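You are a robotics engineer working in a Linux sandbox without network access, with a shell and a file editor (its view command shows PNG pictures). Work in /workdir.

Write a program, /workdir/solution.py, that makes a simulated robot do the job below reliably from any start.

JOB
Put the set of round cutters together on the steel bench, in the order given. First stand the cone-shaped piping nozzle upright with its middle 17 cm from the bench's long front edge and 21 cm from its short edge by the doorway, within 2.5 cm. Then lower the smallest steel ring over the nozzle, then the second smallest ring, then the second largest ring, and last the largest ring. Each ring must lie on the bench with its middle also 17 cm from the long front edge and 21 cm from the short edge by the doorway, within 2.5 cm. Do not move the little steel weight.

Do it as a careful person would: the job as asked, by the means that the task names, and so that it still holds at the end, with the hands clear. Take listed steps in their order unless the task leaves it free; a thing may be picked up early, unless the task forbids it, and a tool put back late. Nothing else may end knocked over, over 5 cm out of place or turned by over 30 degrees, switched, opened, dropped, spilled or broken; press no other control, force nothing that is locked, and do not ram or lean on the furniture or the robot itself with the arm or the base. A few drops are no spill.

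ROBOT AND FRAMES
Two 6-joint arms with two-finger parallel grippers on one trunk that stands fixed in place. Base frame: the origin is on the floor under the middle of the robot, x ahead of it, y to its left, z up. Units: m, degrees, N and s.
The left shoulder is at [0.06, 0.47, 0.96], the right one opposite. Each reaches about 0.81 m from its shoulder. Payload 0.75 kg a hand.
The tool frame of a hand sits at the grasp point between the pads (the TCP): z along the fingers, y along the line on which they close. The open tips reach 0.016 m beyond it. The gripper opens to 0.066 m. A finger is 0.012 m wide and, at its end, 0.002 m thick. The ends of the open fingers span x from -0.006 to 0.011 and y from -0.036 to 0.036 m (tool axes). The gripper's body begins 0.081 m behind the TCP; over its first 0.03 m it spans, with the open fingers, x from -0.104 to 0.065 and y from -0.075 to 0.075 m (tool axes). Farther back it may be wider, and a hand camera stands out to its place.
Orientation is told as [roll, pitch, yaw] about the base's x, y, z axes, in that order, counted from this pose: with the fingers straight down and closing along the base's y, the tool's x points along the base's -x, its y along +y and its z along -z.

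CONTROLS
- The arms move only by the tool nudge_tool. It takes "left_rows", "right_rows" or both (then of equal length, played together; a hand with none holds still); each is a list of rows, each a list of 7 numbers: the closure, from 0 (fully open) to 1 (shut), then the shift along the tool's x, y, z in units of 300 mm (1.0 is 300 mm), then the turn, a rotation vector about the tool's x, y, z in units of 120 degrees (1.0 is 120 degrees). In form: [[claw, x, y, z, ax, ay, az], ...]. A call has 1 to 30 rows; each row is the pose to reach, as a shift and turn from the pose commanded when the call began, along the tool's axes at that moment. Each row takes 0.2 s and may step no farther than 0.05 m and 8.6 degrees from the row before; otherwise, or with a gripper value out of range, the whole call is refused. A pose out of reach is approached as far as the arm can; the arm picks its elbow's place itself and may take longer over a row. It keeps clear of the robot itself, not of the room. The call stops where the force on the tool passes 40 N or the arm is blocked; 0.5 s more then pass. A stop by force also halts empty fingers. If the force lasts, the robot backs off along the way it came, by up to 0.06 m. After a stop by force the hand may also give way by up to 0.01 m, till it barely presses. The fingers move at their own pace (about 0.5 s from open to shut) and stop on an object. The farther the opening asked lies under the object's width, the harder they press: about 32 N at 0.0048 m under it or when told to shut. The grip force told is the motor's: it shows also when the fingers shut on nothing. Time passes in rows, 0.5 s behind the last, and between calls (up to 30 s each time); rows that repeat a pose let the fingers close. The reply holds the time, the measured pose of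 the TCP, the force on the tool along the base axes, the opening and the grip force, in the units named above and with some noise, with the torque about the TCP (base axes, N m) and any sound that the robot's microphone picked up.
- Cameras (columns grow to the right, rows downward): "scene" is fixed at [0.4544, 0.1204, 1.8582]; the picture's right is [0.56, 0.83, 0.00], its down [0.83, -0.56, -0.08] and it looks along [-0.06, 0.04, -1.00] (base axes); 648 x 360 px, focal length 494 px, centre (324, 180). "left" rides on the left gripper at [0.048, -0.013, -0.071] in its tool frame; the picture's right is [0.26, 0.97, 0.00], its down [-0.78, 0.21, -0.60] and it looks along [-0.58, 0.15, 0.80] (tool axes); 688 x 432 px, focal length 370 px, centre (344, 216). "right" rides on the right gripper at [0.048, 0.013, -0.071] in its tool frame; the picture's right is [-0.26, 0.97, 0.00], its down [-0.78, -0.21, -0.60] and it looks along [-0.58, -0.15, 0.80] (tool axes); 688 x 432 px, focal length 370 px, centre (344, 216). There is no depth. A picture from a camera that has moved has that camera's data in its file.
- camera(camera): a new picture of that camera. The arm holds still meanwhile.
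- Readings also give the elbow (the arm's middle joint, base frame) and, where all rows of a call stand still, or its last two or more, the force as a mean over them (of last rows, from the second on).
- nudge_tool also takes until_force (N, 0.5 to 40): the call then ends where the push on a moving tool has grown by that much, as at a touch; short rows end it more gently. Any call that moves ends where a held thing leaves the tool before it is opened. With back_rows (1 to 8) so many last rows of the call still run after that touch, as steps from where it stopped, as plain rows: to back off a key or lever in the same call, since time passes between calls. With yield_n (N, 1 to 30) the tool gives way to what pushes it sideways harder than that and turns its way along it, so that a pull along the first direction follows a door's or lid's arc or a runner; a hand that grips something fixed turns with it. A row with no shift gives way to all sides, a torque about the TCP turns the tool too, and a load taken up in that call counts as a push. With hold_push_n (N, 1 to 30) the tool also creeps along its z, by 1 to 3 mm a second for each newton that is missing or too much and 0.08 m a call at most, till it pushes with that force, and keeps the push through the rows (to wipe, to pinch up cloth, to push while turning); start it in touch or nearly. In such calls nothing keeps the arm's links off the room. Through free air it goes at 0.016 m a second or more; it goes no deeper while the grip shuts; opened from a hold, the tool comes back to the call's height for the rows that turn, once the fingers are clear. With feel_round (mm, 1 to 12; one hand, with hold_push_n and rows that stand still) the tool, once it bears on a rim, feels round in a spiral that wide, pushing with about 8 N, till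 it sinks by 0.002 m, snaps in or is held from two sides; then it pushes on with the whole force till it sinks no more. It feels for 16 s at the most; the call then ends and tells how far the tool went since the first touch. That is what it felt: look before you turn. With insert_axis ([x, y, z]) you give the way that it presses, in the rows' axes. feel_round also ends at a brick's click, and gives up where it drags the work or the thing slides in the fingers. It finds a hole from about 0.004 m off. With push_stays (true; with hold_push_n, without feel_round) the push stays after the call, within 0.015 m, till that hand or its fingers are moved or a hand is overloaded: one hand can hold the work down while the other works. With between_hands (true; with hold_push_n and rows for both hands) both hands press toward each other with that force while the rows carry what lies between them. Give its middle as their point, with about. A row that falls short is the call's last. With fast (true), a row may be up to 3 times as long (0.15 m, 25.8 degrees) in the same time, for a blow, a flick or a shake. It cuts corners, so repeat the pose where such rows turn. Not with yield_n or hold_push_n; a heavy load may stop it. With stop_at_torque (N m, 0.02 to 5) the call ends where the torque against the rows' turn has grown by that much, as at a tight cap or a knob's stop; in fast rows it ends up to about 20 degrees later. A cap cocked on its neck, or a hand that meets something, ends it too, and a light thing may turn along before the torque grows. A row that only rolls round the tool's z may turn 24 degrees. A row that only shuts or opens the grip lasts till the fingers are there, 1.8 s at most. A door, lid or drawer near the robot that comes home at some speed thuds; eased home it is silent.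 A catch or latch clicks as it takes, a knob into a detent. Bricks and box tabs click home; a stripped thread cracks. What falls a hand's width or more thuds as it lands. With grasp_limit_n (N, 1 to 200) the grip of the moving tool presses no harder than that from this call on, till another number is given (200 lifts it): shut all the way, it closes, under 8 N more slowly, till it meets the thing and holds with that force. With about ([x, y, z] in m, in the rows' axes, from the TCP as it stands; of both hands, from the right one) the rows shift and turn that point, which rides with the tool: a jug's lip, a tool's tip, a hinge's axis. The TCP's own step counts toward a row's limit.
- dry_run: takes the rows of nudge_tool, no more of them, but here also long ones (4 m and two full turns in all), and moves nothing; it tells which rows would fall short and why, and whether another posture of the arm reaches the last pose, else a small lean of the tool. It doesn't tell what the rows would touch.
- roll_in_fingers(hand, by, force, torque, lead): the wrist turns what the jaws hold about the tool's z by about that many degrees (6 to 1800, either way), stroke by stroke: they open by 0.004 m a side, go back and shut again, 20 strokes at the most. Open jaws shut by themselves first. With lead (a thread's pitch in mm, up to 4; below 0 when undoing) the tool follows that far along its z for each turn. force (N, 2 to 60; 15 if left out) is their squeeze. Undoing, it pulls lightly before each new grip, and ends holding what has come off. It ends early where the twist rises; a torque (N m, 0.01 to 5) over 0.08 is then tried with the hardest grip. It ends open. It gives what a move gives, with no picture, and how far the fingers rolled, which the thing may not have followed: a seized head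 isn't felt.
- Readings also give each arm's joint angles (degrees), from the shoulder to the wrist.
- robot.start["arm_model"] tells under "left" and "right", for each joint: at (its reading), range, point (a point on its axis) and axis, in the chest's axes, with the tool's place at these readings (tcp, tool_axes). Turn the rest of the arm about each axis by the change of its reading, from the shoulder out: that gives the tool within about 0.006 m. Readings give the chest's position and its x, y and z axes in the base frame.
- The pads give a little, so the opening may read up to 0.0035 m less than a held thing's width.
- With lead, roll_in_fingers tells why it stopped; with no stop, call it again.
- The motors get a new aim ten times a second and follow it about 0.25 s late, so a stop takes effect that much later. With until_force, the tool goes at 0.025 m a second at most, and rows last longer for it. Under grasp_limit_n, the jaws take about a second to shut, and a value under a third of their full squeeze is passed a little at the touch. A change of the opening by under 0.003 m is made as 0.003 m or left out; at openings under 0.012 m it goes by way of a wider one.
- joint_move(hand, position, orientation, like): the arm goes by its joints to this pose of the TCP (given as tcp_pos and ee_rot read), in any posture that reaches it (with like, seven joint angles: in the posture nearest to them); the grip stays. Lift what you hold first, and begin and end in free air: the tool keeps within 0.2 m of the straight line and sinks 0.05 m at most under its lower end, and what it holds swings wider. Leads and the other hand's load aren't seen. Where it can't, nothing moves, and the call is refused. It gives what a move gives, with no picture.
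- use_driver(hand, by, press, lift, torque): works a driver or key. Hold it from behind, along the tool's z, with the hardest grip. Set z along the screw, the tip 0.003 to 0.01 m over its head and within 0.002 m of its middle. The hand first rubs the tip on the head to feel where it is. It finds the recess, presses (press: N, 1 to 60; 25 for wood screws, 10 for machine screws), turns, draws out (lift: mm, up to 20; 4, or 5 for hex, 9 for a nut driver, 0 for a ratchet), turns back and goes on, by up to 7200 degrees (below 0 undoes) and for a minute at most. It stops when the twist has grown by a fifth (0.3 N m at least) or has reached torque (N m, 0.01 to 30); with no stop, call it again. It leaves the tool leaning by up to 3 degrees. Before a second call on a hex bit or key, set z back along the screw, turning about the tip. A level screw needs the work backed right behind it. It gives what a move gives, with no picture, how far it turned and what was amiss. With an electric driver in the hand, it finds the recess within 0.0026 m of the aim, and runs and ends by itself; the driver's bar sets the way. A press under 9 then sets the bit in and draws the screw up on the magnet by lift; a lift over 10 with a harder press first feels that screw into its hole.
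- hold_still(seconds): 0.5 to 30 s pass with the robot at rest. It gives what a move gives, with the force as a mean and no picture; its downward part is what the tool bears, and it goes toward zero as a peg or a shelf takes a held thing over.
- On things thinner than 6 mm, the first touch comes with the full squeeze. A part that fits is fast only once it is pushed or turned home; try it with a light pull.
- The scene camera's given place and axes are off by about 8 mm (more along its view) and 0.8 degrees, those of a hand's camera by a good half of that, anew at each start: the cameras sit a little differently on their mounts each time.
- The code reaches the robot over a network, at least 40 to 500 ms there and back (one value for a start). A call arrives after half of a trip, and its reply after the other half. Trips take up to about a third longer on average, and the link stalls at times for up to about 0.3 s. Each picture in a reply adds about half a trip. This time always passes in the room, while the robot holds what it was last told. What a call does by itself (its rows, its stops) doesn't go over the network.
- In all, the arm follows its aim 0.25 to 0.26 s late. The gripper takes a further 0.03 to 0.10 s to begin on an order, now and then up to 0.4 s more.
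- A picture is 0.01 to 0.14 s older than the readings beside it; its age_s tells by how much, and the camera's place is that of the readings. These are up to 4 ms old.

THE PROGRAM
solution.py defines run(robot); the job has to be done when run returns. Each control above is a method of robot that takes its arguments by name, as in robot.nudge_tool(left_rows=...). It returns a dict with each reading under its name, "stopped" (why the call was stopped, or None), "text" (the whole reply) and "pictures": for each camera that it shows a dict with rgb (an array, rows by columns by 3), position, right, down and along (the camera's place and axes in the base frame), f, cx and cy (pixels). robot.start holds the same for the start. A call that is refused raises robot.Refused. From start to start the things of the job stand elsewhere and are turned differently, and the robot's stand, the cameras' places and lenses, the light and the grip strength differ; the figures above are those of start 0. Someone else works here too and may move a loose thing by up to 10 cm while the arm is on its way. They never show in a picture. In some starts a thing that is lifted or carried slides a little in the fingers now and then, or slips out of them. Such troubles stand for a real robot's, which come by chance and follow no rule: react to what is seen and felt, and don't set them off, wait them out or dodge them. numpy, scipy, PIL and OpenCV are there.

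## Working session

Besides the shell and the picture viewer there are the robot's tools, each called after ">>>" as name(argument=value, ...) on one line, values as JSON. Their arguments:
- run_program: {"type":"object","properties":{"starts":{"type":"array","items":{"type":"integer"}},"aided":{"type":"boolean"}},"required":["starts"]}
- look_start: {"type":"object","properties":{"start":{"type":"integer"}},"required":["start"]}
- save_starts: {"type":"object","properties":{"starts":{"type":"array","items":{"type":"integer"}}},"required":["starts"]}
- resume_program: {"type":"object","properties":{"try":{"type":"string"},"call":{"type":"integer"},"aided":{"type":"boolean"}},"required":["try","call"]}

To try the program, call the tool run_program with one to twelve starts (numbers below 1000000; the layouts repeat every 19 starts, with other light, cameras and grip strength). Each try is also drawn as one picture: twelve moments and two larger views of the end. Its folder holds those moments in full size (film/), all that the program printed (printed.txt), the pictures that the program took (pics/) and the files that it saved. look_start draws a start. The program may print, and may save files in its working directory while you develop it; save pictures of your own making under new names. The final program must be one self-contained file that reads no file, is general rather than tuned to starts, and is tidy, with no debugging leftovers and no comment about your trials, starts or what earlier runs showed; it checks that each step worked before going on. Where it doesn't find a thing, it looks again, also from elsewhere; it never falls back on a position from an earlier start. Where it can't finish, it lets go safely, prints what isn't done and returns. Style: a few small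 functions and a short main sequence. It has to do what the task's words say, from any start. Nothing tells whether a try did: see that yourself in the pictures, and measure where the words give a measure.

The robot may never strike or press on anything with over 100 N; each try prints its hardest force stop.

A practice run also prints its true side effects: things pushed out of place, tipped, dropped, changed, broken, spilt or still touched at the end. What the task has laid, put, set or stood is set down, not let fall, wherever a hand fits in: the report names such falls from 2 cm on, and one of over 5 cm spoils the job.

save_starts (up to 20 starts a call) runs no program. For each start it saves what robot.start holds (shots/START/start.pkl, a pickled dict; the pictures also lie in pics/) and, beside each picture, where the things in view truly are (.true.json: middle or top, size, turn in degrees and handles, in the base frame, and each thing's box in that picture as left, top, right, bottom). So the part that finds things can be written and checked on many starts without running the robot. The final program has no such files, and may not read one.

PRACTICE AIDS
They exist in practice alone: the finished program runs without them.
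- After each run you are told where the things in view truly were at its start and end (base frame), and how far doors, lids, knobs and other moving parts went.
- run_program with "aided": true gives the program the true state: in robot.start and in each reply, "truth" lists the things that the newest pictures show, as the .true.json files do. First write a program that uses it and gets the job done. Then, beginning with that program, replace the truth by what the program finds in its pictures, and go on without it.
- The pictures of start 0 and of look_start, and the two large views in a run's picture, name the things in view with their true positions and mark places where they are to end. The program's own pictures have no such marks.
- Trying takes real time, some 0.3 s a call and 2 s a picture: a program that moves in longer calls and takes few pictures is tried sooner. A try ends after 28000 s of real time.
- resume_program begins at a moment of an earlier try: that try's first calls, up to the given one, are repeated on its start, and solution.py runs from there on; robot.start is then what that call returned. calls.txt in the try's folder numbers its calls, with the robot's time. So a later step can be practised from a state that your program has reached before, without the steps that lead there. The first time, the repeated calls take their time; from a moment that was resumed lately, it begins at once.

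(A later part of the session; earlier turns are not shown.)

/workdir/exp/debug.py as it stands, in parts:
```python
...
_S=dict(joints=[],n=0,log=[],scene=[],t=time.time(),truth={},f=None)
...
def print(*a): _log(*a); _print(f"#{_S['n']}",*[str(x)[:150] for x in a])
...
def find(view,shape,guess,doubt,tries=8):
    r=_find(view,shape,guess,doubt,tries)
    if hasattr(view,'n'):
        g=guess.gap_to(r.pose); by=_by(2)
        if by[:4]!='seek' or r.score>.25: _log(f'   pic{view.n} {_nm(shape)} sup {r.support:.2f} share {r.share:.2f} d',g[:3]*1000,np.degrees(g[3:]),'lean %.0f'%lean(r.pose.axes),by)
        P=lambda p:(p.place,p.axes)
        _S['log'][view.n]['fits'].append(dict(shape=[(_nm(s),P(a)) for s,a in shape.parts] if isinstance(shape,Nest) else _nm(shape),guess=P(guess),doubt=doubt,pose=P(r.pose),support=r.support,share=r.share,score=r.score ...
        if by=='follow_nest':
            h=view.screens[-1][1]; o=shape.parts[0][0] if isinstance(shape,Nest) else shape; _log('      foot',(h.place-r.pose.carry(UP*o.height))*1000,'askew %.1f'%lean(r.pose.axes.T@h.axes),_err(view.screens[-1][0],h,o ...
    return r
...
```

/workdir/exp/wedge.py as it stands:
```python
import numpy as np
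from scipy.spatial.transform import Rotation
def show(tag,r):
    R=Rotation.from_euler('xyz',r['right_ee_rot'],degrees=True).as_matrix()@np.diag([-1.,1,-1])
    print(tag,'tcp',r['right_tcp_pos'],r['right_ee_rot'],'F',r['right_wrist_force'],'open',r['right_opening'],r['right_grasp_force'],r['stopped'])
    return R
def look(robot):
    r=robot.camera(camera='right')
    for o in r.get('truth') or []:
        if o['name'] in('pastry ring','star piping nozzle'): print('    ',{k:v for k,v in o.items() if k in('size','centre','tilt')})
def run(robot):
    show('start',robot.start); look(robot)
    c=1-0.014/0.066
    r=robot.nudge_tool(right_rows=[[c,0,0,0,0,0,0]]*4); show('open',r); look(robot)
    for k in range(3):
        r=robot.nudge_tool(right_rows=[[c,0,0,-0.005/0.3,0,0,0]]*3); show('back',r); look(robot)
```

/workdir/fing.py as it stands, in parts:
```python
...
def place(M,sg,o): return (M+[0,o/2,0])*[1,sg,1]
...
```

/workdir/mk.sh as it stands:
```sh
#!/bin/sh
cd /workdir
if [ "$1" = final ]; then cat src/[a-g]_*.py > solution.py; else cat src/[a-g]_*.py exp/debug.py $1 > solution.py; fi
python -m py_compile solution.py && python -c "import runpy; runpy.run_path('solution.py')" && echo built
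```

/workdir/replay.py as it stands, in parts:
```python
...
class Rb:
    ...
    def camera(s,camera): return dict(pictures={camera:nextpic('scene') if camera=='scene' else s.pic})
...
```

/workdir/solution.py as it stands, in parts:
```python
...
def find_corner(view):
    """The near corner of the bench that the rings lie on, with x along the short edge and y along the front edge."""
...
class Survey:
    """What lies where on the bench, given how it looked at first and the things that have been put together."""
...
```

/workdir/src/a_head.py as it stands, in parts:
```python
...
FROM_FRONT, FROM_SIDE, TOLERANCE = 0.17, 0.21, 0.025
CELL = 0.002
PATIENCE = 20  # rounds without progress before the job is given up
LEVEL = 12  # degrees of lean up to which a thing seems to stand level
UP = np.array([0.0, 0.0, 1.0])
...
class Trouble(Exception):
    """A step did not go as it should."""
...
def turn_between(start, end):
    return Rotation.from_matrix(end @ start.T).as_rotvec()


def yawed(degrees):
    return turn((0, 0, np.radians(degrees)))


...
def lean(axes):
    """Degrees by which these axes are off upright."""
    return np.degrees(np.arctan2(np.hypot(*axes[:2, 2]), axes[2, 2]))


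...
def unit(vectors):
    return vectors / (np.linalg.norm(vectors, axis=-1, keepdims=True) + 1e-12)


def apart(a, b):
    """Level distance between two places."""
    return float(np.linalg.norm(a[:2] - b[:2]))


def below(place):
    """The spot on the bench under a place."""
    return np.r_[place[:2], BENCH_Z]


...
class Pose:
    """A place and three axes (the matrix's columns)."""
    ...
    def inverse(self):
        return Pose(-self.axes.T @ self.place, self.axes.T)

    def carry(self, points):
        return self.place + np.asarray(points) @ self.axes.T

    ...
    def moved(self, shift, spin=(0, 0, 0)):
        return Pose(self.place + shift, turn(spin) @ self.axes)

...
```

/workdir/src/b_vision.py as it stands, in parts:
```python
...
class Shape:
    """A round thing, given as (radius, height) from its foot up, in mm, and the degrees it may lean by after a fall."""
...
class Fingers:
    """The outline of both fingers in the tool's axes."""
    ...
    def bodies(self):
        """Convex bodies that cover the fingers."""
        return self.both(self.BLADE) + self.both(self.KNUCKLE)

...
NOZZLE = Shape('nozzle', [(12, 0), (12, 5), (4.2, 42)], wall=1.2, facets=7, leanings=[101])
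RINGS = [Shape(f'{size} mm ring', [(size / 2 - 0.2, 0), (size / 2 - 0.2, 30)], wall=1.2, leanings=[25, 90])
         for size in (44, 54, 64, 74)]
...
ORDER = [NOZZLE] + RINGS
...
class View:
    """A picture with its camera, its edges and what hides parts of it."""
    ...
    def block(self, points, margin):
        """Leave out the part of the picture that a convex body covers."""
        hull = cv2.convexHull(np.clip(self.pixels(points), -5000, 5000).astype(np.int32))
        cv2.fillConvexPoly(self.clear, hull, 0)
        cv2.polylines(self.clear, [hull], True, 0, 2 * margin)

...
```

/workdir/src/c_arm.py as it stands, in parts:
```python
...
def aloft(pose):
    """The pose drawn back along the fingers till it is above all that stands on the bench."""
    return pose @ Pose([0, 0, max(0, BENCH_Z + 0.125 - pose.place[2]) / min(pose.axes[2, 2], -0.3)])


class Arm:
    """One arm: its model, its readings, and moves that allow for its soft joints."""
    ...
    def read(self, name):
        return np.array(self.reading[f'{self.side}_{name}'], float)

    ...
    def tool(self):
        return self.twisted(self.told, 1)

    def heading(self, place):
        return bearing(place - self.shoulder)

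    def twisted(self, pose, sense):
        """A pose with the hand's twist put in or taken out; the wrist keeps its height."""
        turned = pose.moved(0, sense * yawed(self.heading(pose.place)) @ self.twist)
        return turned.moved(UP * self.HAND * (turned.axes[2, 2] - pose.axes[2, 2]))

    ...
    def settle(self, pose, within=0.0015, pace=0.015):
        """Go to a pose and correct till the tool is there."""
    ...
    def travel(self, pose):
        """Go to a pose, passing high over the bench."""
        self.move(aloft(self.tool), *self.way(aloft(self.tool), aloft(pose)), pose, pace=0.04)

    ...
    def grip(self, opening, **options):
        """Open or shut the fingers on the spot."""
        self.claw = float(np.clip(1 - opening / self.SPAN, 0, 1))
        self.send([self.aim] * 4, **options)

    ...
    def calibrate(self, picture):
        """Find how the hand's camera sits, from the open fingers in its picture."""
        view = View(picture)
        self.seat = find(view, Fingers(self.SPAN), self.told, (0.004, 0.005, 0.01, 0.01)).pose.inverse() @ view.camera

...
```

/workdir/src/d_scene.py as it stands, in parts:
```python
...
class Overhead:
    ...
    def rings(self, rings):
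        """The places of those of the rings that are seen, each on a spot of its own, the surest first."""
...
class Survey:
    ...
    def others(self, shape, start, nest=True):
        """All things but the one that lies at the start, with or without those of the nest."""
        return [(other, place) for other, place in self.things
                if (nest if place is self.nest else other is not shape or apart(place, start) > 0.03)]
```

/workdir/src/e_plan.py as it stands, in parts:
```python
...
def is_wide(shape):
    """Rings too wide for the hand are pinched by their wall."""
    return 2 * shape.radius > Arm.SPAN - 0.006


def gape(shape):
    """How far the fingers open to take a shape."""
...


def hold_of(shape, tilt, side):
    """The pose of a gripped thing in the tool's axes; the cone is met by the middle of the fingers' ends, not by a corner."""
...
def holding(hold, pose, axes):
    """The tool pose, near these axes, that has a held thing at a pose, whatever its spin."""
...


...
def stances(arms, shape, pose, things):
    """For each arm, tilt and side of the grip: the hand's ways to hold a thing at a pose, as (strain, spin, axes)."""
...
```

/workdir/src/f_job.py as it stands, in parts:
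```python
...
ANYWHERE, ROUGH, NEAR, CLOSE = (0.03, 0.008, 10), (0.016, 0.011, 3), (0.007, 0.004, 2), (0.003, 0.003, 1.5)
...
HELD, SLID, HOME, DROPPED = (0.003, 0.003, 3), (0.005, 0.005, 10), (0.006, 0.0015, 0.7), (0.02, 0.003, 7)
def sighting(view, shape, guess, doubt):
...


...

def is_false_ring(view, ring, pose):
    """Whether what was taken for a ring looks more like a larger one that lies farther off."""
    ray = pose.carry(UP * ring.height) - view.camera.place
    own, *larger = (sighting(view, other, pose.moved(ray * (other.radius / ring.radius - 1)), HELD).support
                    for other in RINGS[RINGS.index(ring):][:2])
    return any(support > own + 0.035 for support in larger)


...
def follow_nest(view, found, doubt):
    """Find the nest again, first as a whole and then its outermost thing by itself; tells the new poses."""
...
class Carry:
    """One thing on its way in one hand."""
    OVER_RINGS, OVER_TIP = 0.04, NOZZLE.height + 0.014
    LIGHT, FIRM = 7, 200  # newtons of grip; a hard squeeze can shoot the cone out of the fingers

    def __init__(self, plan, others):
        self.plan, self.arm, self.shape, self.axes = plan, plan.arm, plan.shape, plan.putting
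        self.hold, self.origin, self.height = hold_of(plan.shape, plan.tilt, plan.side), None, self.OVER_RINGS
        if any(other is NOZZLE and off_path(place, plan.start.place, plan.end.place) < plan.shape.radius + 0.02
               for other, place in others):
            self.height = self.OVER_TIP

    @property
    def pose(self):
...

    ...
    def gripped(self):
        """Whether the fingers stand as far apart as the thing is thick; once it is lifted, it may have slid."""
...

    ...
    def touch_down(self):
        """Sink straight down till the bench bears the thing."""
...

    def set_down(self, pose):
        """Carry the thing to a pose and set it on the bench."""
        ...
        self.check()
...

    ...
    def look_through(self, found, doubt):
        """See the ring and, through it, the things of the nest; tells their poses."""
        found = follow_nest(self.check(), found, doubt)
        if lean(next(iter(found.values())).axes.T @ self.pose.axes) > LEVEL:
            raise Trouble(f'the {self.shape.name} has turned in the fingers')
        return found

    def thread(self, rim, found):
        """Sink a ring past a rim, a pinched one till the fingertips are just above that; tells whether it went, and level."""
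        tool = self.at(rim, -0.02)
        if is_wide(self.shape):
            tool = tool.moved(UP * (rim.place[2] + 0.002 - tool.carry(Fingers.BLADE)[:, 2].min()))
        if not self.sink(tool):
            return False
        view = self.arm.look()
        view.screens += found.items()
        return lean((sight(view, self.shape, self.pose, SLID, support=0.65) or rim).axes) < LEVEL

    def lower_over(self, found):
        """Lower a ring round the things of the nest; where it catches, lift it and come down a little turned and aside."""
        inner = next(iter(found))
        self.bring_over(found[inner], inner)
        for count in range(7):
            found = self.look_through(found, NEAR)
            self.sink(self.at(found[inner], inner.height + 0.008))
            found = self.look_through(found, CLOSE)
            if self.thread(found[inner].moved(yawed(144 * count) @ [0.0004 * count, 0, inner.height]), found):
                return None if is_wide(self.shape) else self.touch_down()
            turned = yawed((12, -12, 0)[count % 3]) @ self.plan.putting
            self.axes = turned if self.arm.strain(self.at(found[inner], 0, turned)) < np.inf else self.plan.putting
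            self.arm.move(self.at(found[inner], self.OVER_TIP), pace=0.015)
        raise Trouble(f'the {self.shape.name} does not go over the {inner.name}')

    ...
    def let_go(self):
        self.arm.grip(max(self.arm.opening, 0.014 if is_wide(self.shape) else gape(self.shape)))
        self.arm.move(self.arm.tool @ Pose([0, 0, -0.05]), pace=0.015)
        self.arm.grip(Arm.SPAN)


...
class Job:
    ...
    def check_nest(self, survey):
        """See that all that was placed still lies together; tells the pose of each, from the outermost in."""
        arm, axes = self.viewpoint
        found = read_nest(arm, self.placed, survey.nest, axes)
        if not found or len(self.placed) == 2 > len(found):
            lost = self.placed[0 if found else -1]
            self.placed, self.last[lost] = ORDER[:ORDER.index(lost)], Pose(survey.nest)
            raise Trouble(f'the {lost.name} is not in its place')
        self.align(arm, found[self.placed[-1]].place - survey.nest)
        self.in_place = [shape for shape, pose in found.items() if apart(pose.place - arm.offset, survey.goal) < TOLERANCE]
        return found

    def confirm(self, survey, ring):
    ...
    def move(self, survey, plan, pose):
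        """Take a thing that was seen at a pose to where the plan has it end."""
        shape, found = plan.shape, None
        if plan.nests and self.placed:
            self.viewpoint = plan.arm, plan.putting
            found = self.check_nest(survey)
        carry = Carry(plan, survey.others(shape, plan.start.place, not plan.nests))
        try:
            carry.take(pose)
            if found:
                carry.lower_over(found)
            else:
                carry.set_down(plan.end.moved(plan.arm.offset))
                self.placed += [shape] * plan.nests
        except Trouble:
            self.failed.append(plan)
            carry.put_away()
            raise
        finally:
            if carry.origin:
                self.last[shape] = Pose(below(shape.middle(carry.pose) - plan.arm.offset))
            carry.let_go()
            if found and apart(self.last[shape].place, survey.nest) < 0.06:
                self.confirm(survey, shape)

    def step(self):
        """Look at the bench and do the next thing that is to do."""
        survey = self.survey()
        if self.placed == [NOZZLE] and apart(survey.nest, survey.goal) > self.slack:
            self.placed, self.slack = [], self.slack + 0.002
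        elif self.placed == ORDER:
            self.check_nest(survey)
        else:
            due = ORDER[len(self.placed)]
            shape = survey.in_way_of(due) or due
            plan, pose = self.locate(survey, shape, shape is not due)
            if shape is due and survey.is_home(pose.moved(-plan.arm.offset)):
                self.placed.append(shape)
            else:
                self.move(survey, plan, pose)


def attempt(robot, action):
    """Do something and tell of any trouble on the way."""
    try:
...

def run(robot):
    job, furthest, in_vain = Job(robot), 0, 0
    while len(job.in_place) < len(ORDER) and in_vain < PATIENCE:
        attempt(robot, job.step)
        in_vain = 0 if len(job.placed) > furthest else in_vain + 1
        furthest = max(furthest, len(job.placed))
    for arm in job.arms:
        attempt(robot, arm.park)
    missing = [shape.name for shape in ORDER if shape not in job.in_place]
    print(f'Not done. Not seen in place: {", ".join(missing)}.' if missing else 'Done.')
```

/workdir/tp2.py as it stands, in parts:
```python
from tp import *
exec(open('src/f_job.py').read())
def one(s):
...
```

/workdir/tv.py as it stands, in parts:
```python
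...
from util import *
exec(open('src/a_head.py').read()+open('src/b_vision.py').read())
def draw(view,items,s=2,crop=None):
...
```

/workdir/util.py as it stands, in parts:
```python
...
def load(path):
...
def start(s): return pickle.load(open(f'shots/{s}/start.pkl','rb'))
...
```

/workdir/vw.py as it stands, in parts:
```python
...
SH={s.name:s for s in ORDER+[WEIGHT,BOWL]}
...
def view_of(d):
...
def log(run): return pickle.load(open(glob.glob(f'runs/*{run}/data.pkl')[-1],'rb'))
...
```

View /workdir/pics/a.png

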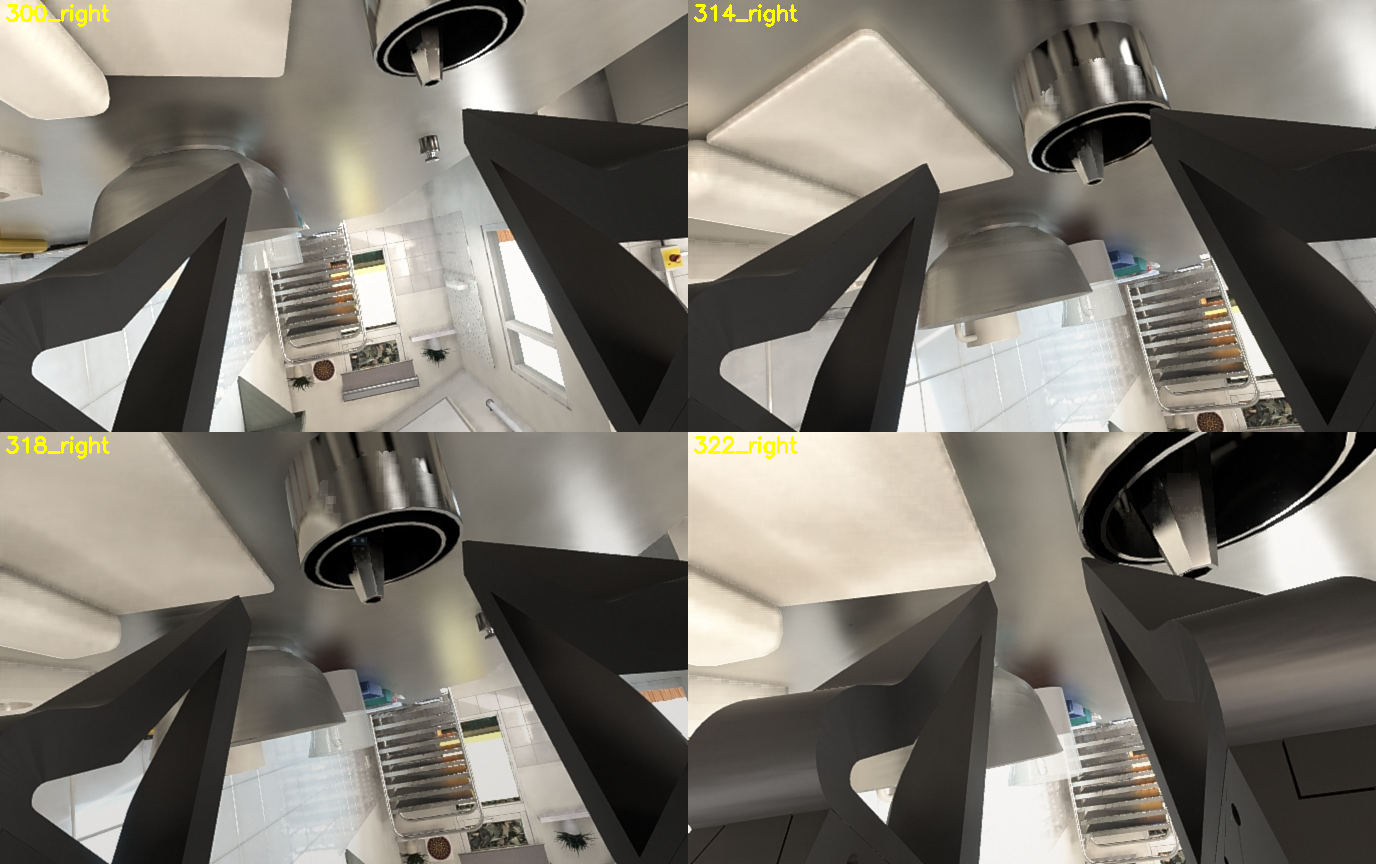

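```bash
cd /workdir; export OMP_NUM_THREADS=1 OPENBLAS_NUM_THREADS=1; (FROM=295 PLACED=4 OFF=7,3,-3 TW=-2.3,-2,0 timeout 200 python replay.py 048_start100 63 >/dev/null 2>&1; grep -v "err \[" runs/rep_048_start100/log.txt | cut -c1-150) 
cat > trival.py <<'E'
import sys,re
from vw import *
files=[f for f in sorted(glob.glob('runs/*/data.pkl')) if re.match(r'runs/(rep_0(36|37|42|48)|04[67])',f)][int(sys.argv[1])::2]
for f in files:
    for i,d in enumerate(pickle.load(open(f,'rb'))):
        fits=[x for x in d['fits'] if x['by']=='is_false_ring']
        if not fits: continue
        ring=SH[fits[0]['shape']]; pose=Pose(*fits[0]['guess'])
        if ring is RINGS[0]: continue
        v=view_of(d); ray=pose.carry(UP*ring.height)-v.camera.place
        s=[sighting(v,o,pose.moved(ray*(o.radius/ring.radius-1)),HELD).support for o in RINGS[:RINGS.index(ring)+1]]
        print('%+.3f'%(max(s[:-1])-s[-1]),f.split('/')[1],i,ring.name[:2],np.round(s,2),'lean %.0f'%lean(pose.axes),flush=True)
E
timeout 380 python trival.py 0 > /tmp/rv0.txt & timeout 380 python trival.py 1 > /tmp/rv1.txt; wait; cat /tmp/rv?.txt | wc -l; cat /tmp/rv?.txt | sort -gr | head -20
```

```text
  [ 295_scene ]
SURVEY goal [584.6 -81.4] nest off [ -8.6 -12.6] {} [[848, -278], [710, 134]] new [] t 15 call 1
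Trouble: the 74 mm ring is out of reach
  [ 297_right ]
DIVERGES: wanted scene
real 16 pics 0
141
+0.104 046_start90 46 54 [0.66 0.56] lean 4
+0.073 046_start90 42 54 [0.74 0.67] lean 1
+0.057 046_start90 47 54 [0.68 0.63] lean 5
+0.035 046_start90 43 54 [0.69 0.66] lean 0
+0.004 rep_042_start85 43 74 [0.76 0.75 0.73 0.75] lean 17
-0.021 rep_042_start86 28 64 [0.78 0.81 0.83] lean 10
-0.033 rep_036_start62 17 54 [0.59 0.62] lean 1
-0.035 046_start90 37 54 [0.63 0.67] lean 86
-0.037 rep_036_start62 31 64 [0.5  0.63 0.67] lean 0
-0.042 046_start90 32 54 [0.71 0.75] lean 95
-0.052 rep_036_start70 30 74 [0.54 0.6  0.75 0.8 ] lean 0
-0.058 rep_048_start95 31 74 [0.59 0.7  0.83 0.89] lean 1
-0.062 rep_037_start80 19 64 [0.67 0.77 0.83] lean 1
-0.062 rep_036_start66 19 64 [0.66 0.75 0.81] lean 0
-0.063 rep_048_start95 15 54 [0.75 0.82] lean 0
-0.067 rep_048_start99 27 74 [0.56 0.64 0.8  0.86] lean 1
-0.067 rep_037_start80 11 54 [0.75 0.82] lean 1
-0.068 rep_042_start84 27 74 [0.5  0.61 0.71 0.78] lean 1
-0.069 rep_037_start78 19 64 [0.52 0.7  0.77] lean 0
-0.070 rep_036_start71 11 54 [0.68 0.75] lean 1
```

```bash
cd /workdir; export OMP_NUM_THREADS=1 OPENBLAS_NUM_THREADS=1; cat > tfalse.py <<'E'
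import glob,sys
from util import *
import util
exec(''.join(open(f).read() for f in sorted(glob.glob('src/[a-f]_*.py'))))
np.set_printoptions(precision=2,suppress=True)
ST=util.start(100)
class Rb: start=ST
def cam(p): return Pose(p['position'],Rotation.from_matrix(np.array([p[k] for k in('right','down','along')],float).T).as_matrix())
for n in '293_right 297_right 300_right 303_left 309_right 312_right 314_right 318_right 334_right 338_right'.split():
    side=n[4:]; arm=Arm(Rb,side); arm.calibrate(ST['pictures'][side]); t0=arm.told; arm.twist=np.radians([-2.3,-2,0])*(side=='right')
    p=util.load('runs/048_start100/pics/'+n); tool=arm.twisted(cam(p)@cam(ST['pictures'][side]).inverse()@t0,1); v=View(p,tool@arm.seat)
    for b in Fingers(.066).bodies(): v.block(tool.carry(b),4)
    t=sighting(v,RINGS[1],Pose([.585,-.085,.897]),(.025,.008,3))
    ray=t.pose.carry(UP*.03)-v.camera.place; ring=RINGS[3]
    g=t.pose.moved(ray*(74/54-1)); r=sighting(v,ring,Pose(below(g.place)),ROUGH); pose=r.pose
    ray=pose.carry(UP*ring.height)-v.camera.place
    s=[sighting(v,o,pose.moved(ray*(o.radius/ring.radius-1)),HELD).support for o in RINGS]
    print(n,'54: %.2f'%t.support,t.pose.place*1000,'74: %.2f %.2f'%(r.support,r.share),pose.place*1000,np.round(s,2))
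E
python tfalse.py
```

```text
293_right 54: 0.81 [580.77 -91.97 904.24] 74: 0.76 0.69 [ 633.56 -103.1   882.7 ] [0.81 0.8  0.78 0.78]
297_right 54: 0.74 [584.96 -97.47 901.54] 74: 0.61 1.00 [641.72 -75.2  871.98] [0.67 0.74 0.65 0.62]
300_right 54: 0.83 [592.16 -75.26 891.03] 74: 0.75 0.72 [615.4  -24.34 864.87] [0.79 0.81 0.82 0.74]
303_left 54: 0.75 [ 575.59 -101.48  898.78] 74: 0.70 0.82 [ 619.92 -152.6   880.54] [0.73 0.75 0.74 0.69]
309_right 54: 0.84 [582.58 -92.79 902.54] 74: 0.75 0.73 [613.35 -60.76 882.36] [0.84 0.83 0.82 0.76]
312_right 54: 0.75 [581.78 -95.55 901.41] 74: 0.60 0.98 [624.38 -92.72 880.26] [0.68 0.75 0.56 0.57]
314_right 54: 0.73 [584.31 -94.93 900.81] 74: 0.58 0.89 [642.83 -61.02 876.95] [0.68 0.74 0.59 0.59]
318_right 54: 0.74 [581.77 -94.03 900.22] 74: 0.60 1.00 [620.05 -64.74 880.5 ] [0.73 0.7  0.71 0.6 ]
334_right 54: 0.77 [577.14 -66.96 900.86] 74: 0.74 0.48 [596.35 -38.96 889.81] [0.78 0.78 0.75 0.78]
338_right 54: 0.76 [576.18 -77.34 903.68] 74: 0.65 1.00 [623.41 -58.9  885.75] [0.71 0.76 0.67 0.65]
```

```bash
cd /workdir; export OMP_NUM_THREADS=1 OPENBLAS_NUM_THREADS=1; cat > thook.py <<'E'
from vw import *
import util
np.set_printoptions(precision=1,suppress=True)
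ST=util.start(96); L=log('rep_048_start96')
class Rb: start=ST
def cam(p): return Pose(p['position'],Rotation.from_matrix(np.array([p[k] for k in('right','down','along')],float).T).as_matrix())
arm=Arm(Rb,'left'); arm.calibrate(ST['pictures']['left']); t0=arm.told; arm.twist=np.radians([-1,4.3,0])*0
def told(p): return cam(p)@cam(ST['pictures']['left']).inverse()@t0
d=L[4]; p=util.load('runs/048_start96/pics/186_left'); T=Pose(*d['tool']); arm.twist=turn_between(told(p).axes,T.axes)@yawed(arm.heading(T.place))
hold=T.inverse()@Pose(*d['fits'][0]['pose']); f=d['fits'][2]; whole=Pose(*f['pose']); found={SH[n]:whole@Pose(*q) for n,q in f['shape']}; o=whole.place.copy(); r44=found[RINGS[0]]
for k,n in enumerate((186,190,195,197,204,208,214,216,223,229,236)):
    p=util.load(f'runs/048_start96/pics/{n}_left'); tool=arm.twisted(told(p),1); v=View(p,tool@arm.seat)
    for b in Fingers(.003).bodies(): v.block(tool.carry(b),4)
    h=tool@hold; v.screens.append((RINGS[3],h))
    try: found=follow_nest(v,found,CLOSE if k%2 else NEAR)
    except Trouble: print('lost')
    a=sighting(v,RINGS[0],r44,(.006,.002,1)); r44=a.pose
    print(n,'held',(h.place-o)*1000,'nest est',(found[RINGS[2]].place-o)*1000,'44 ring %.2f'%a.support,(r44.place-o)*1000)
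E
python thook.py
```

```text
186 held [-0.2  2.3 57.9] nest est [-0.3  0.   0.4] 44 ring 0.88 [-0.5  0.4  1.1]
190 held [-0.9  0.8 38.8] nest est [-0.3 -0.4 -0.1] 44 ring 0.90 [-0.8 -0.   1.9]
195 held [-1.3  1.4 52.8] nest est [ 1.4 -0.4  0.5] 44 ring 0.86 [ 0.8 -1.   1.5]
197 held [ 0.5  0.6 51.1] nest est [ 1.7 -0.2  0.1] 44 ring 0.86 [ 1.  -0.9  2.1]
204 held [ 1.5  3.2 55.6] nest est [ 1.2 -4.6  3.4] 44 ring 0.81 [ -4.8 -11.    2.6]
208 held [ 0.2 -2.  39.9] nest est [ 1.4 -6.7 -2.5] 44 ring 0.86 [ -3.3 -10.    1.5]
214 held [-1.  -4.  52.6] nest est [ 2.6 -9.6  1.1] 44 ring 0.91 [ -3.1 -13.3   1.9]
216 held [-0.4 -8.2 51. ] nest est [  1.4 -13.7   1.3] 44 ring 0.90 [ -4.1 -17.4   1.8]
223 held [  1.1 -10.6  54.3] nest est [ -0.4 -20.   -2.7] 44 ring 0.89 [ -2.3 -18.7   1.9]
229 held [ -2.6 -19.3  32.8] nest est [ -0.9 -21.4  -0.4] 44 ring 0.92 [ -2.7 -19.9   1.7]
236 held [ -1.8 -25.3   4.6] nest est [ -1.4 -24.3   0.2] 44 ring 0.66 [  1.6 -25.5   5.5]
```

```bash
cd /workdir; python - <<'E'
s=open('exp/wedge.py').read()
s=s[:s.index('def run')]+'''def run(robot):
    R=show('start',robot.start)
    c=1-0.014/0.066
    for k in range(3):
        r=robot.nudge_tool(right_rows=[[c,0,0,0,0,0,0]]*4); show('open',r); look(robot)
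        r=robot.nudge_tool(right_rows=[[1,0,0,0,0,0,0]]*4); show('shut',r); look(robot)
        if r['right_opening']<0.0005: break
        up=R.T@[0,0,0.008 if k==0 else 0.004]/0.3
        r=robot.nudge_tool(right_rows=[[1,*(up/2),0,0,0]]+[[1,*up,0,0,0]]*3); show('up',r); look(robot)
'''
open('exp/wedge2.py','w').write(s)
E
cp exp/wedge2.py solution.py
```

```text
(no output)
```

>>> resume_program(try="048_start100", call=242, aided=true)

```text
start 100: the program ran to its end; ended at 532 s after 10 calls; force stops 0; side effects: none; picture: runs/051_start100/film.png
truly, at the start (base frame, m): star piping nozzle middle [0.685, 0.11, 0.921], turned 120.0 degrees; pastry ring middle [0.636, -0.023, 0.915], turned 1.0 degrees; pastry ring middle [0.484, -0.066, 0.915], turned 164.0 degrees; pastry ring middle [0.528, -0.146, 0.915], turned -45.0 degrees; pastry ring middle [0.44, -0.15, 0.915], turned -45.0 degrees; bench scraper middle [0.646, -0.178, 0.911], turned -55.0 degrees
truly, at the end (base frame, m): star piping nozzle middle [0.594, -0.08, 0.921], turned 128.0 degrees; pastry ring middle [0.593, -0.08, 0.915], turned 57.0 degrees; pastry ring middle [0.591, -0.08, 0.915], turned 132.0 degrees; pastry ring middle [0.589, -0.08, 0.915], turned -49.0 degrees; pastry ring middle [0.59, -0.079, 0.915], turned -56.0 degrees; bench scraper middle [0.646, -0.178, 0.911], turned -55.0 degrees; test weight middle [0.712, 0.136, 0.913], turned -45.0 degrees; mixing bowl middle [0.832, -0.069, 0.938], turned -135.0 degrees; dome bonbon mould middle [0.797, -0.316, 0.912], turned -135.0 degrees
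0.0034 27.6 None
open tcp [0.5598, -0.0657, 0.9424] [-4.6, 29.8, -132.2] F [7.6, 5.9, -5.0] open 0.0144 0.0 None
     {'centre': [0.594, -0.08, 0.921], 'size': [0.024, 0.024, 0.042], 'tilt': 0}
     {'centre': [0.594, -0.081, 0.915], 'size': [0.044, 0.042, 0.03], 'tilt': 0}
     {'centre': [0.595, -0.081, 0.915], 'size': [0.054, 0.051, 0.03], 'tilt': 0}
     {'centre': [0.596, -0.082, 0.915], 'size': [0.064, 0.061, 0.03], 'tilt': 1}
     {'centre': [0.596, -0.082, 0.926], 'size': [0.074, 0.07, 0.03], 'tilt': 2}
shut tcp [0.5595, -0.0655, 0.9428] [-4.7, 29.8, -132.2] F [24.1, 17.0, 0.5] open 0.0032 28.5 None
     {'centre': [0.594, -0.08, 0.921], 'size': [0.024, 0.024, 0.042], 'tilt': 0}
     {'centre': [0.593, -0.08, 0.915], 'size': [0.044, 0.042, 0.03], 'tilt': 0}
     {'centre': [0.592, -0.08, 0.915], 'size': [0.054, 0.051, 0.03], 'tilt': 0}
     {'centre': [0.591, -0.079, 0.915], 'size': [0.064, 0.061, 0.03], 'tilt': 0}
     {'centre': [0.591, -0.079, 0.926], 'size': [0.074, 0.07, 0.03], 'tilt': 1}
up tcp [0.5585, -0.066, 0.9456] [-4.9, 29.4, -132.2] F [0.8, -0.1, -8.6] open 0.0032 27.8 None
     {'centre': [0.594, -0.08, 0.921], 'size': [0.024, 0.024, 0.042], 'tilt': 0}
     {'centre': [0.593, -0.08, 0.915], 'size': [0.044, 0.042, 0.03], 'tilt': 0}
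     {'centre': [0.592, -0.08, 0.915], 'size': [0.054, 0.051, 0.03], 'tilt': 0}
     {'centre': [0.59, -0.08, 0.915], 'size': [0.064, 0.061, 0.03], 'tilt': 0}
     {'centre': [0.589, -0.08, 0.929], 'size': [0.074, 0.07, 0.03], 'tilt': 1}
open tcp [0.5586, -0.0658, 0.948] [-4.7, 29.5, -132.1] F [-0.5, 0.0, -7.8] open 0.0144 0.1 None
     {'centre': [0.594, -0.08, 0.921], 'size': [0.024, 0.024, 0.042], 'tilt': 0}
     {'centre': [0.593, -0.08, 0.915], 'size': [0.044, 0.042, 0.03], 'tilt': 0}
     {'centre': [0.591, -0.08, 0.915], 'size': [0.054, 0.051, 0.03], 'tilt': 0}
     {'centre': [0.589, -0.08, 0.915], 'size': [0.064, 0.061, 0.03], 'tilt': 0}
     {'centre': [0.59, -0.079, 0.915], 'size': [0.074, 0.07, 0.03], 'tilt': 0}
shut tcp [0.559, -0.0659, 0.9491] [-4.6, 29.6, -132.0] F [1.0, 1.4, -5.9] open 0.0 19.8 None
     {'centre': [0.594, -0.08, 0.921], 'size': [0.024, 0.024, 0.042], 'tilt': 0}
     {'centre': [0.593, -0.08, 0.915], 'size': [0.044, 0.042, 0.03], 'tilt': 0}
     {'centre': [0.591, -0.08, 0.915], 'size': [0.054, 0.051, 0.03], 'tilt': 0}
     {'centre': [0.589, -0.08, 0.915], 'size': [0.064, 0.061, 0.03], 'tilt': 0}
     {'centre': [0.59, -0.079, 0.915], 'size': [0.074, 0.07, 0.03], 'tilt': 0}
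```

```bash
cd /workdir; cp old/final_048.py solution.py
```

```text
(no output)
```

```bash
cd /workdir; python - <<'E'
def sub(f,old,new):
    s=open(f).read(); assert s.count(old)==1,(f,old,s.count(old)); open(f,'w').write(s.replace(old,new))
E_,F='src/e_plan.py','src/f_job.py'
sub(F,'''    """Whether what was taken for a ring looks more like a larger one that lies farther off."""
    ray = pose.carry(UP * ring.height) - view.camera.place
    own, *larger = (sighting(view, other, pose.moved(ray * (other.radius / ring.radius - 1)), HELD).support
                    for other in RINGS[RINGS.index(ring):][:2])
    return any(support > own + 0.035 for support in larger)
''','''    """Whether what was taken for a ring looks more like a smaller one that lies nearer, or a larger one farther off."""
    ray = pose.carry(UP * ring.height) - view.camera.place
    supports = {other: sighting(view, other, pose.moved(ray * (other.radius / ring.radius - 1)), HELD).support
                for other in RINGS[:RINGS.index(ring) + 2]}
    return max(supports.values()) > supports[ring] + 0.035
''')
sub(F,'''    LIGHT, FIRM = 7, 200  # newtons of grip; a hard squeeze can shoot the cone out of the fingers
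''','''    LIGHT, FIRM = 7, 200  # newtons of grip; a hard squeeze can shoot the cone out of the fingers
    PARTED = 0.014  # the opening that lets go of a pinched wall
''')
sub(F,'''rim.place[2] + 0.002 - tool.carry(Fingers.BLADE)[:, 2].min()))''','''rim.place[2] + 0.003 - tool.carry(Fingers.BOXES[0])[:, 2].min()))''')
sub(F,'''    def lower_over(self, found):
        """Lower a ring round the things of the nest; where it catches, lift it and come down a little turned and aside."""
''','''    def shed(self):
        """Let a pinched ring sink home; if the fingers then still find its wall, a fingertip is wedged between the rings."""
        for _ in range(3):
            self.arm.grip(self.PARTED)
            self.arm.grip(0)
            if not self.gripped():
                return
            self.arm.move(self.arm.tool.moved(0.004 * UP), pace=0.005)
        raise Trouble(f'the {self.shape.name} does not leave the fingers')

    def lower_over(self, found):
        """Lower a ring round the nest, again and a little turned and aside if it catches; tells where the nest then is."""
''')
sub(F,'''                return None if is_wide(self.shape) else self.touch_down()
''','''                (self.shed if is_wide(self.shape) else self.touch_down)()
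                return found[inner].place
''')
sub(F,'''0.014 if is_wide(self.shape) else gape(self.shape)))''','''self.PARTED if is_wide(self.shape) else gape(self.shape)))''')
sub(F,'''                carry.lower_over(found)
''','''                survey.nest = below(carry.lower_over(found) - plan.arm.offset)
''')
sub(F,'''        self.in_place = [shape for shape, pose in found.items() if apart(pose.place - arm.offset, survey.goal) < TOLERANCE]
        return found
''','''        return found

    def review(self, survey):
        """Note which of the things that were put together lie in their place."""
        found, (arm, _) = self.check_nest(survey), self.viewpoint
        self.in_place = [shape for shape, pose in found.items() if apart(pose.place - arm.offset, survey.goal) < TOLERANCE]
''')
sub(F,'''    def step(self):
        """Look at the bench and do the next thing that is to do."""
        survey = self.survey()
        if self.placed == [NOZZLE] and apart(survey.nest, survey.goal) > self.slack:
            self.placed, self.slack = [], self.slack + 0.002
        elif self.placed == ORDER:
            self.check_nest(survey)
''','''    def push_home(self, survey):
        """Push the outermost ring, and so all that is in it, toward the goal with the back of a finger."""
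        arm, hold, axes, inward = plan_push([arm for arm in self.arms if arm not in self.unused], survey)
        self.viewpoint = arm, axes
        tool = holding(hold, Pose(self.check_nest(survey)[self.placed[-1]].place), axes)
        stroke = ROOM_TO_PUSH - 0.005 + min(0.03, inward @ (survey.goal - survey.nest))
        try:
            arm.grip(0)
            arm.travel(tool.moved(0.03 * UP))
            arm.settle(tool, within=0.003)
            arm.move(tool.moved(stroke * inward), tool, pace=0.005)
        finally:
            arm.move(aloft(arm.tool))
            arm.grip(Arm.SPAN)

    def step(self):
        """Look at the bench and do the next thing that is to do."""
        survey = self.survey()
        astray = apart(survey.nest, survey.goal)
        if self.placed == [NOZZLE] and astray > self.slack:
            self.placed, self.slack = [], self.slack + 0.002
        elif astray > self.slack + 0.006:
            self.slack += 0.002
            self.push_home(survey)
        elif self.placed == ORDER:
            self.review(survey)
''')
sub(F,'''    for arm in job.arms:
        attempt(robot, arm.park)
''','''    for _ in ORDER:
        if job.placed and not job.in_place:
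            attempt(robot, lambda: job.review(job.survey()))
    for arm in job.arms:
        attempt(robot, arm.park)
''')
sub(F,'''                carry.set_down(plan.end.moved(plan.arm.offset))
                self.placed += [shape] * plan.nests
''','''                carry.set_down(plan.end.moved(plan.arm.offset))
                self.placed += [shape] * plan.nests
''')
sub(F,'''        if plan.nests and self.placed:
            self.viewpoint = plan.arm, plan.putting
            found = self.check_nest(survey)
''','''        if plan.nests:
            self.viewpoint = plan.arm, plan.putting
            found = self.check_nest(survey) if self.placed else None
''')
s=open(E_).read()
s+='''

def plan_push(arms, survey):
    """How a hand stands beside the nest to push it toward the goal: the arm, the nest's pose to it, its axes, the way it pushes."""
    halo = Shape('halo', [(1000 * (survey.placed[-1].radius + ROOM_TO_PUSH), level) for level in (0, 30)])
    nest, way, choices = Pose(survey.nest), unit(survey.goal - survey.nest), []
    for (arm, tilt, side), ways in stances(arms, halo, nest, survey.others(halo, nest.place, nest=False)).items():
        hold = hold_of(halo, tilt, side)
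        for strain, _, axes in ways:
            inward = axes[:, 1] * np.sign(hold.place[1])
            if inward @ way > 0.4 and strain < 15:
                choices.append((strain + 30 * (1 - inward @ way), arm, hold, axes, inward))
    if not choices:
        raise Trouble('the hand cannot get behind the rings to push them back')
    return min(choices, key=lambda choice: choice[0])[1:]
'''
open(E_,'w').write(s)
sub('src/a_head.py','''CELL = 0.002
''','''CELL = 0.002
ROOM_TO_PUSH = 0.016  # how far beside a ring the shut fingers come down to push it
''')
E
./mk.sh; cat tplan.py | head -40
```

```text
built
import sys,glob,time
from util import *
import util
exec(''.join(open(f).read() for f in sorted(glob.glob(sys.argv[1]+'/[a-f]_*.py'))))
for s in range(60,79):
    class Rb: start=util.start(s)
    arms=[Arm(Rb,x) for x in('left','right')]
    v=View(util.load(sorted(glob.glob(f'runs/03[67]_start{s}/pics/*_scene.png'))[1][:-4] if s!=71 else sorted(glob.glob(f'runs/036_start{s}/pics/*_scene.png'))[1][:-4]))
    sv=Survey(v,v,find_corner(v),[]); out=[]; t=time.time()
    for shape in ORDER:
        pl=sv.places_of(shape)[0]
        for hop in range(3):
            try: p=plan_move(arms,sv,shape,Pose(pl),False,[])
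            except Trouble as e: out.append(str(e)); break
            out.append('%s:%s%+d/%d s%.1f%s'%(shape.name[:2],p.arm.side[0],p.tilt,p.side,p.strain,'' if p.nests else ' ASIDE'))
            sv.things=sv.others(shape,pl)+[(shape,sv.nest if p.nests else p.end.place)]; pl=p.end.place
            if p.nests: break
    print(s%19,' | '.join(out),'t%d'%(time.time()-t),flush=True)
```

```bash
cd /workdir; export OMP_NUM_THREADS=1 OPENBLAS_NUM_THREADS=1; cp old/final_048.py solution.py; grep -c "plan_push" src/*.py; cat > tpush.py <<'E'
import sys,glob,time
from util import *
import util
exec(''.join(open(f).read() for f in sorted(glob.glob('src/[a-f]_*.py'))))
for s in list(range(60,79))[int(sys.argv[1])::2]:
    class Rb: start=util.start(s)
    run=glob.glob(f'runs/036_start{s}') or glob.glob(f'runs/037_start{s}')
    used={x for x in('left','right') if len(glob.glob(run[0]+f'/pics/*_{x}.png'))>1}
    arms=[Arm(Rb,x) for x in used]
    v=View(util.load(sorted(glob.glob(run[0]+'/pics/*_scene.png'))[1][:-4]))
    sv=Survey(v,v,find_corner(v),[]); out=[]; sv.placed=ORDER
    noz=sv.small[0]; sv.things=[(o,p) for o,p in sv.things if o not in RINGS and p is not noz]
    for a in range(0,360,45):
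        sv.nest=sv.goal+yawed(a)@[.025,0,0]; n=0; slack=.014; t=''
        while apart(sv.nest,sv.goal)>slack:
            slack+=.002
            try: arm,hold,axes,inward=plan_push(arms,sv)
            except Trouble: t='X'; break
            sv.nest=sv.nest+inward*(inward@(sv.goal-sv.nest)); n+=1; t='%s%.0f'%(arm.side[0],lean(-axes))
        out.append('%s/%d:%.0f'%(t,n,1000*apart(sv.nest,sv.goal)))
    print(s%19,''.join(x[0] for x in sorted(used)),' '.join(out),flush=True)
E
python tpush.py 0 > /tmp/p0.txt & python tpush.py 1 > /tmp/p1.txt; wait; cat /tmp/p?.txt | sort -n
```

```text
src/a_head.py:0
src/b_vision.py:0
src/c_arm.py:0
src/d_scene.py:0
src/e_plan.py:1
src/f_job.py:1
0 l l25/1:4 l10/1:2 l0/1:0 l0/1:2 l0/1:0 l5/1:2 l20/1:0 l40/1:11
1 l l30/1:4 l10/1:2 l0/1:0 l0/1:2 l0/1:0 l5/1:2 l20/1:0 l40/1:11
2 lr r40/1:4 l45/1:2 l35/1:4 r20/1:2 r15/1:0 l45/1:2 r15/1:0 r25/1:2
3 l l25/1:0 l5/1:2 l0/1:0 l5/1:2 l0/1:0 l0/1:2 l15/1:0 l45/1:6
4 lr r40/1:4 l35/1:2 l30/1:4 r20/1:2 r15/1:0 l40/1:2 r15/1:0 r20/1:2
5 lr r50/1:12 l60/1:6 r55/1:4 r35/1:2 r30/1:4 r50/1:11 r30/1:0 r40/1:2
6 lr r50/1:9 l45/1:2 l40/1:0 r35/1:2 r30/1:0 l45/1:2 r30/1:0 r35/1:2
7 l l30/1:0 l5/1:2 l0/1:0 l5/1:2 l0/1:0 l5/1:2 l20/1:0 l45/1:11
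8 l l25/1:4 l10/1:2 l0/1:0 l0/1:2 l0/1:0 l5/1:2 l20/1:0 l40/1:11
9 r r5/1:9 r15/1:2 r0/1:0 r0/1:2 r15/1:0 r15/1:2 r0/1:0 r0/1:2
10 l l40/1:4 l20/1:2 l10/1:0 l5/1:6 l10/1:0 l15/1:2 l35/1:0 l50/1:14
11 l l50/1:9 l35/1:2 l20/1:0 l40/1:11 l30/1:0 l30/1:2 l40/1:4 l50/2:6
12 l l25/1:4 l10/1:2 l0/1:0 l0/1:2 l0/1:0 l5/1:2 l20/1:0 l40/1:11
13 r r15/1:4 r15/1:2 r0/1:0 r0/1:2 r20/1:0 r20/1:2 r0/1:0 r0/1:2
14 lr r50/1:9 l40/1:2 l35/1:4 r35/1:2 r30/1:0 l45/1:2 r25/1:0 r35/1:2
15 l l15/1:4 l5/1:2 l0/1:0 l10/1:2 l10/1:0 l0/1:2 l5/1:0 l35/1:2
16 l l40/1:9 l25/1:2 l10/1:0 l30/1:6 l15/1:0 l15/1:2 l35/1:0 l50/1:14
17 l l50/1:4 l20/1:2 l10/1:0 l10/1:6 l15/1:0 l15/1:2 l35/1:0 l50/1:14
18 l l50/1:4 l20/1:2 l10/1:0 l10/1:6 l15/1:0 l15/1:2 l30/1:0 l55/1:11
```

```bash
cd /workdir; python - <<'E'
import util,numpy as np
T={100:(4,180,90),96:(2,270,0),97:(3,90,200)}
K={tuple(np.round(util.start(s)['left_tcp_pos'],2).tolist()+np.round(util.start(s)['right_tcp_pos'],2).tolist()):v for s,v in T.items()}
open('exp/shift.py','w').write('''
_K=%r
_si=Survey.__init__
def _sinit(self,view,first,corner,placed):
    _si(self,view,first,corner,placed); n,a1,a2=_S['case']; ph=_S.setdefault('phase',0)
    if ph==0 and len(placed)>=n: ph=1
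    elif ph==1 and len(placed)==5: ph=2
    elif ph==2: ph=3
    _S['phase']=ph
    if ph in(0,2):
        self.goal=self.goal+yawed(a1 if ph==0 else a2)@[.023,0,0]
        if not placed: self.nest=self.goal
Survey.__init__=_sinit
_pp=plan_push
def plan_push(arms,survey):
    r=_pp(arms,survey); print('PUSH',len(survey.placed),r[0].side,'tilt %%.0f'%%lean(-r[2]),'want',(survey.goal-survey.nest)[:2]*1000,'inward',r[3][:2]*10); return r
_run2=run
def run(robot):
    here=np.r_[robot.start['left_tcp_pos'],robot.start['right_tcp_pos']]
    _S['case']=_K[min(_K,key=lambda k:np.abs(here-k).sum())]; _run2(robot)
'''%K)
print(K)
E
./mk.sh exp/shift.py
```

```text
{(0.27, 0.1, 1.09, 0.31, -0.17, 1.09): (4, 180, 90), (0.39, 0.35, 1.09, 0.29, -0.04, 1.09): (2, 270, 0), (0.36, 0.68, 1.08, 0.34, -0.25, 1.09): (3, 90, 200)}
built
```

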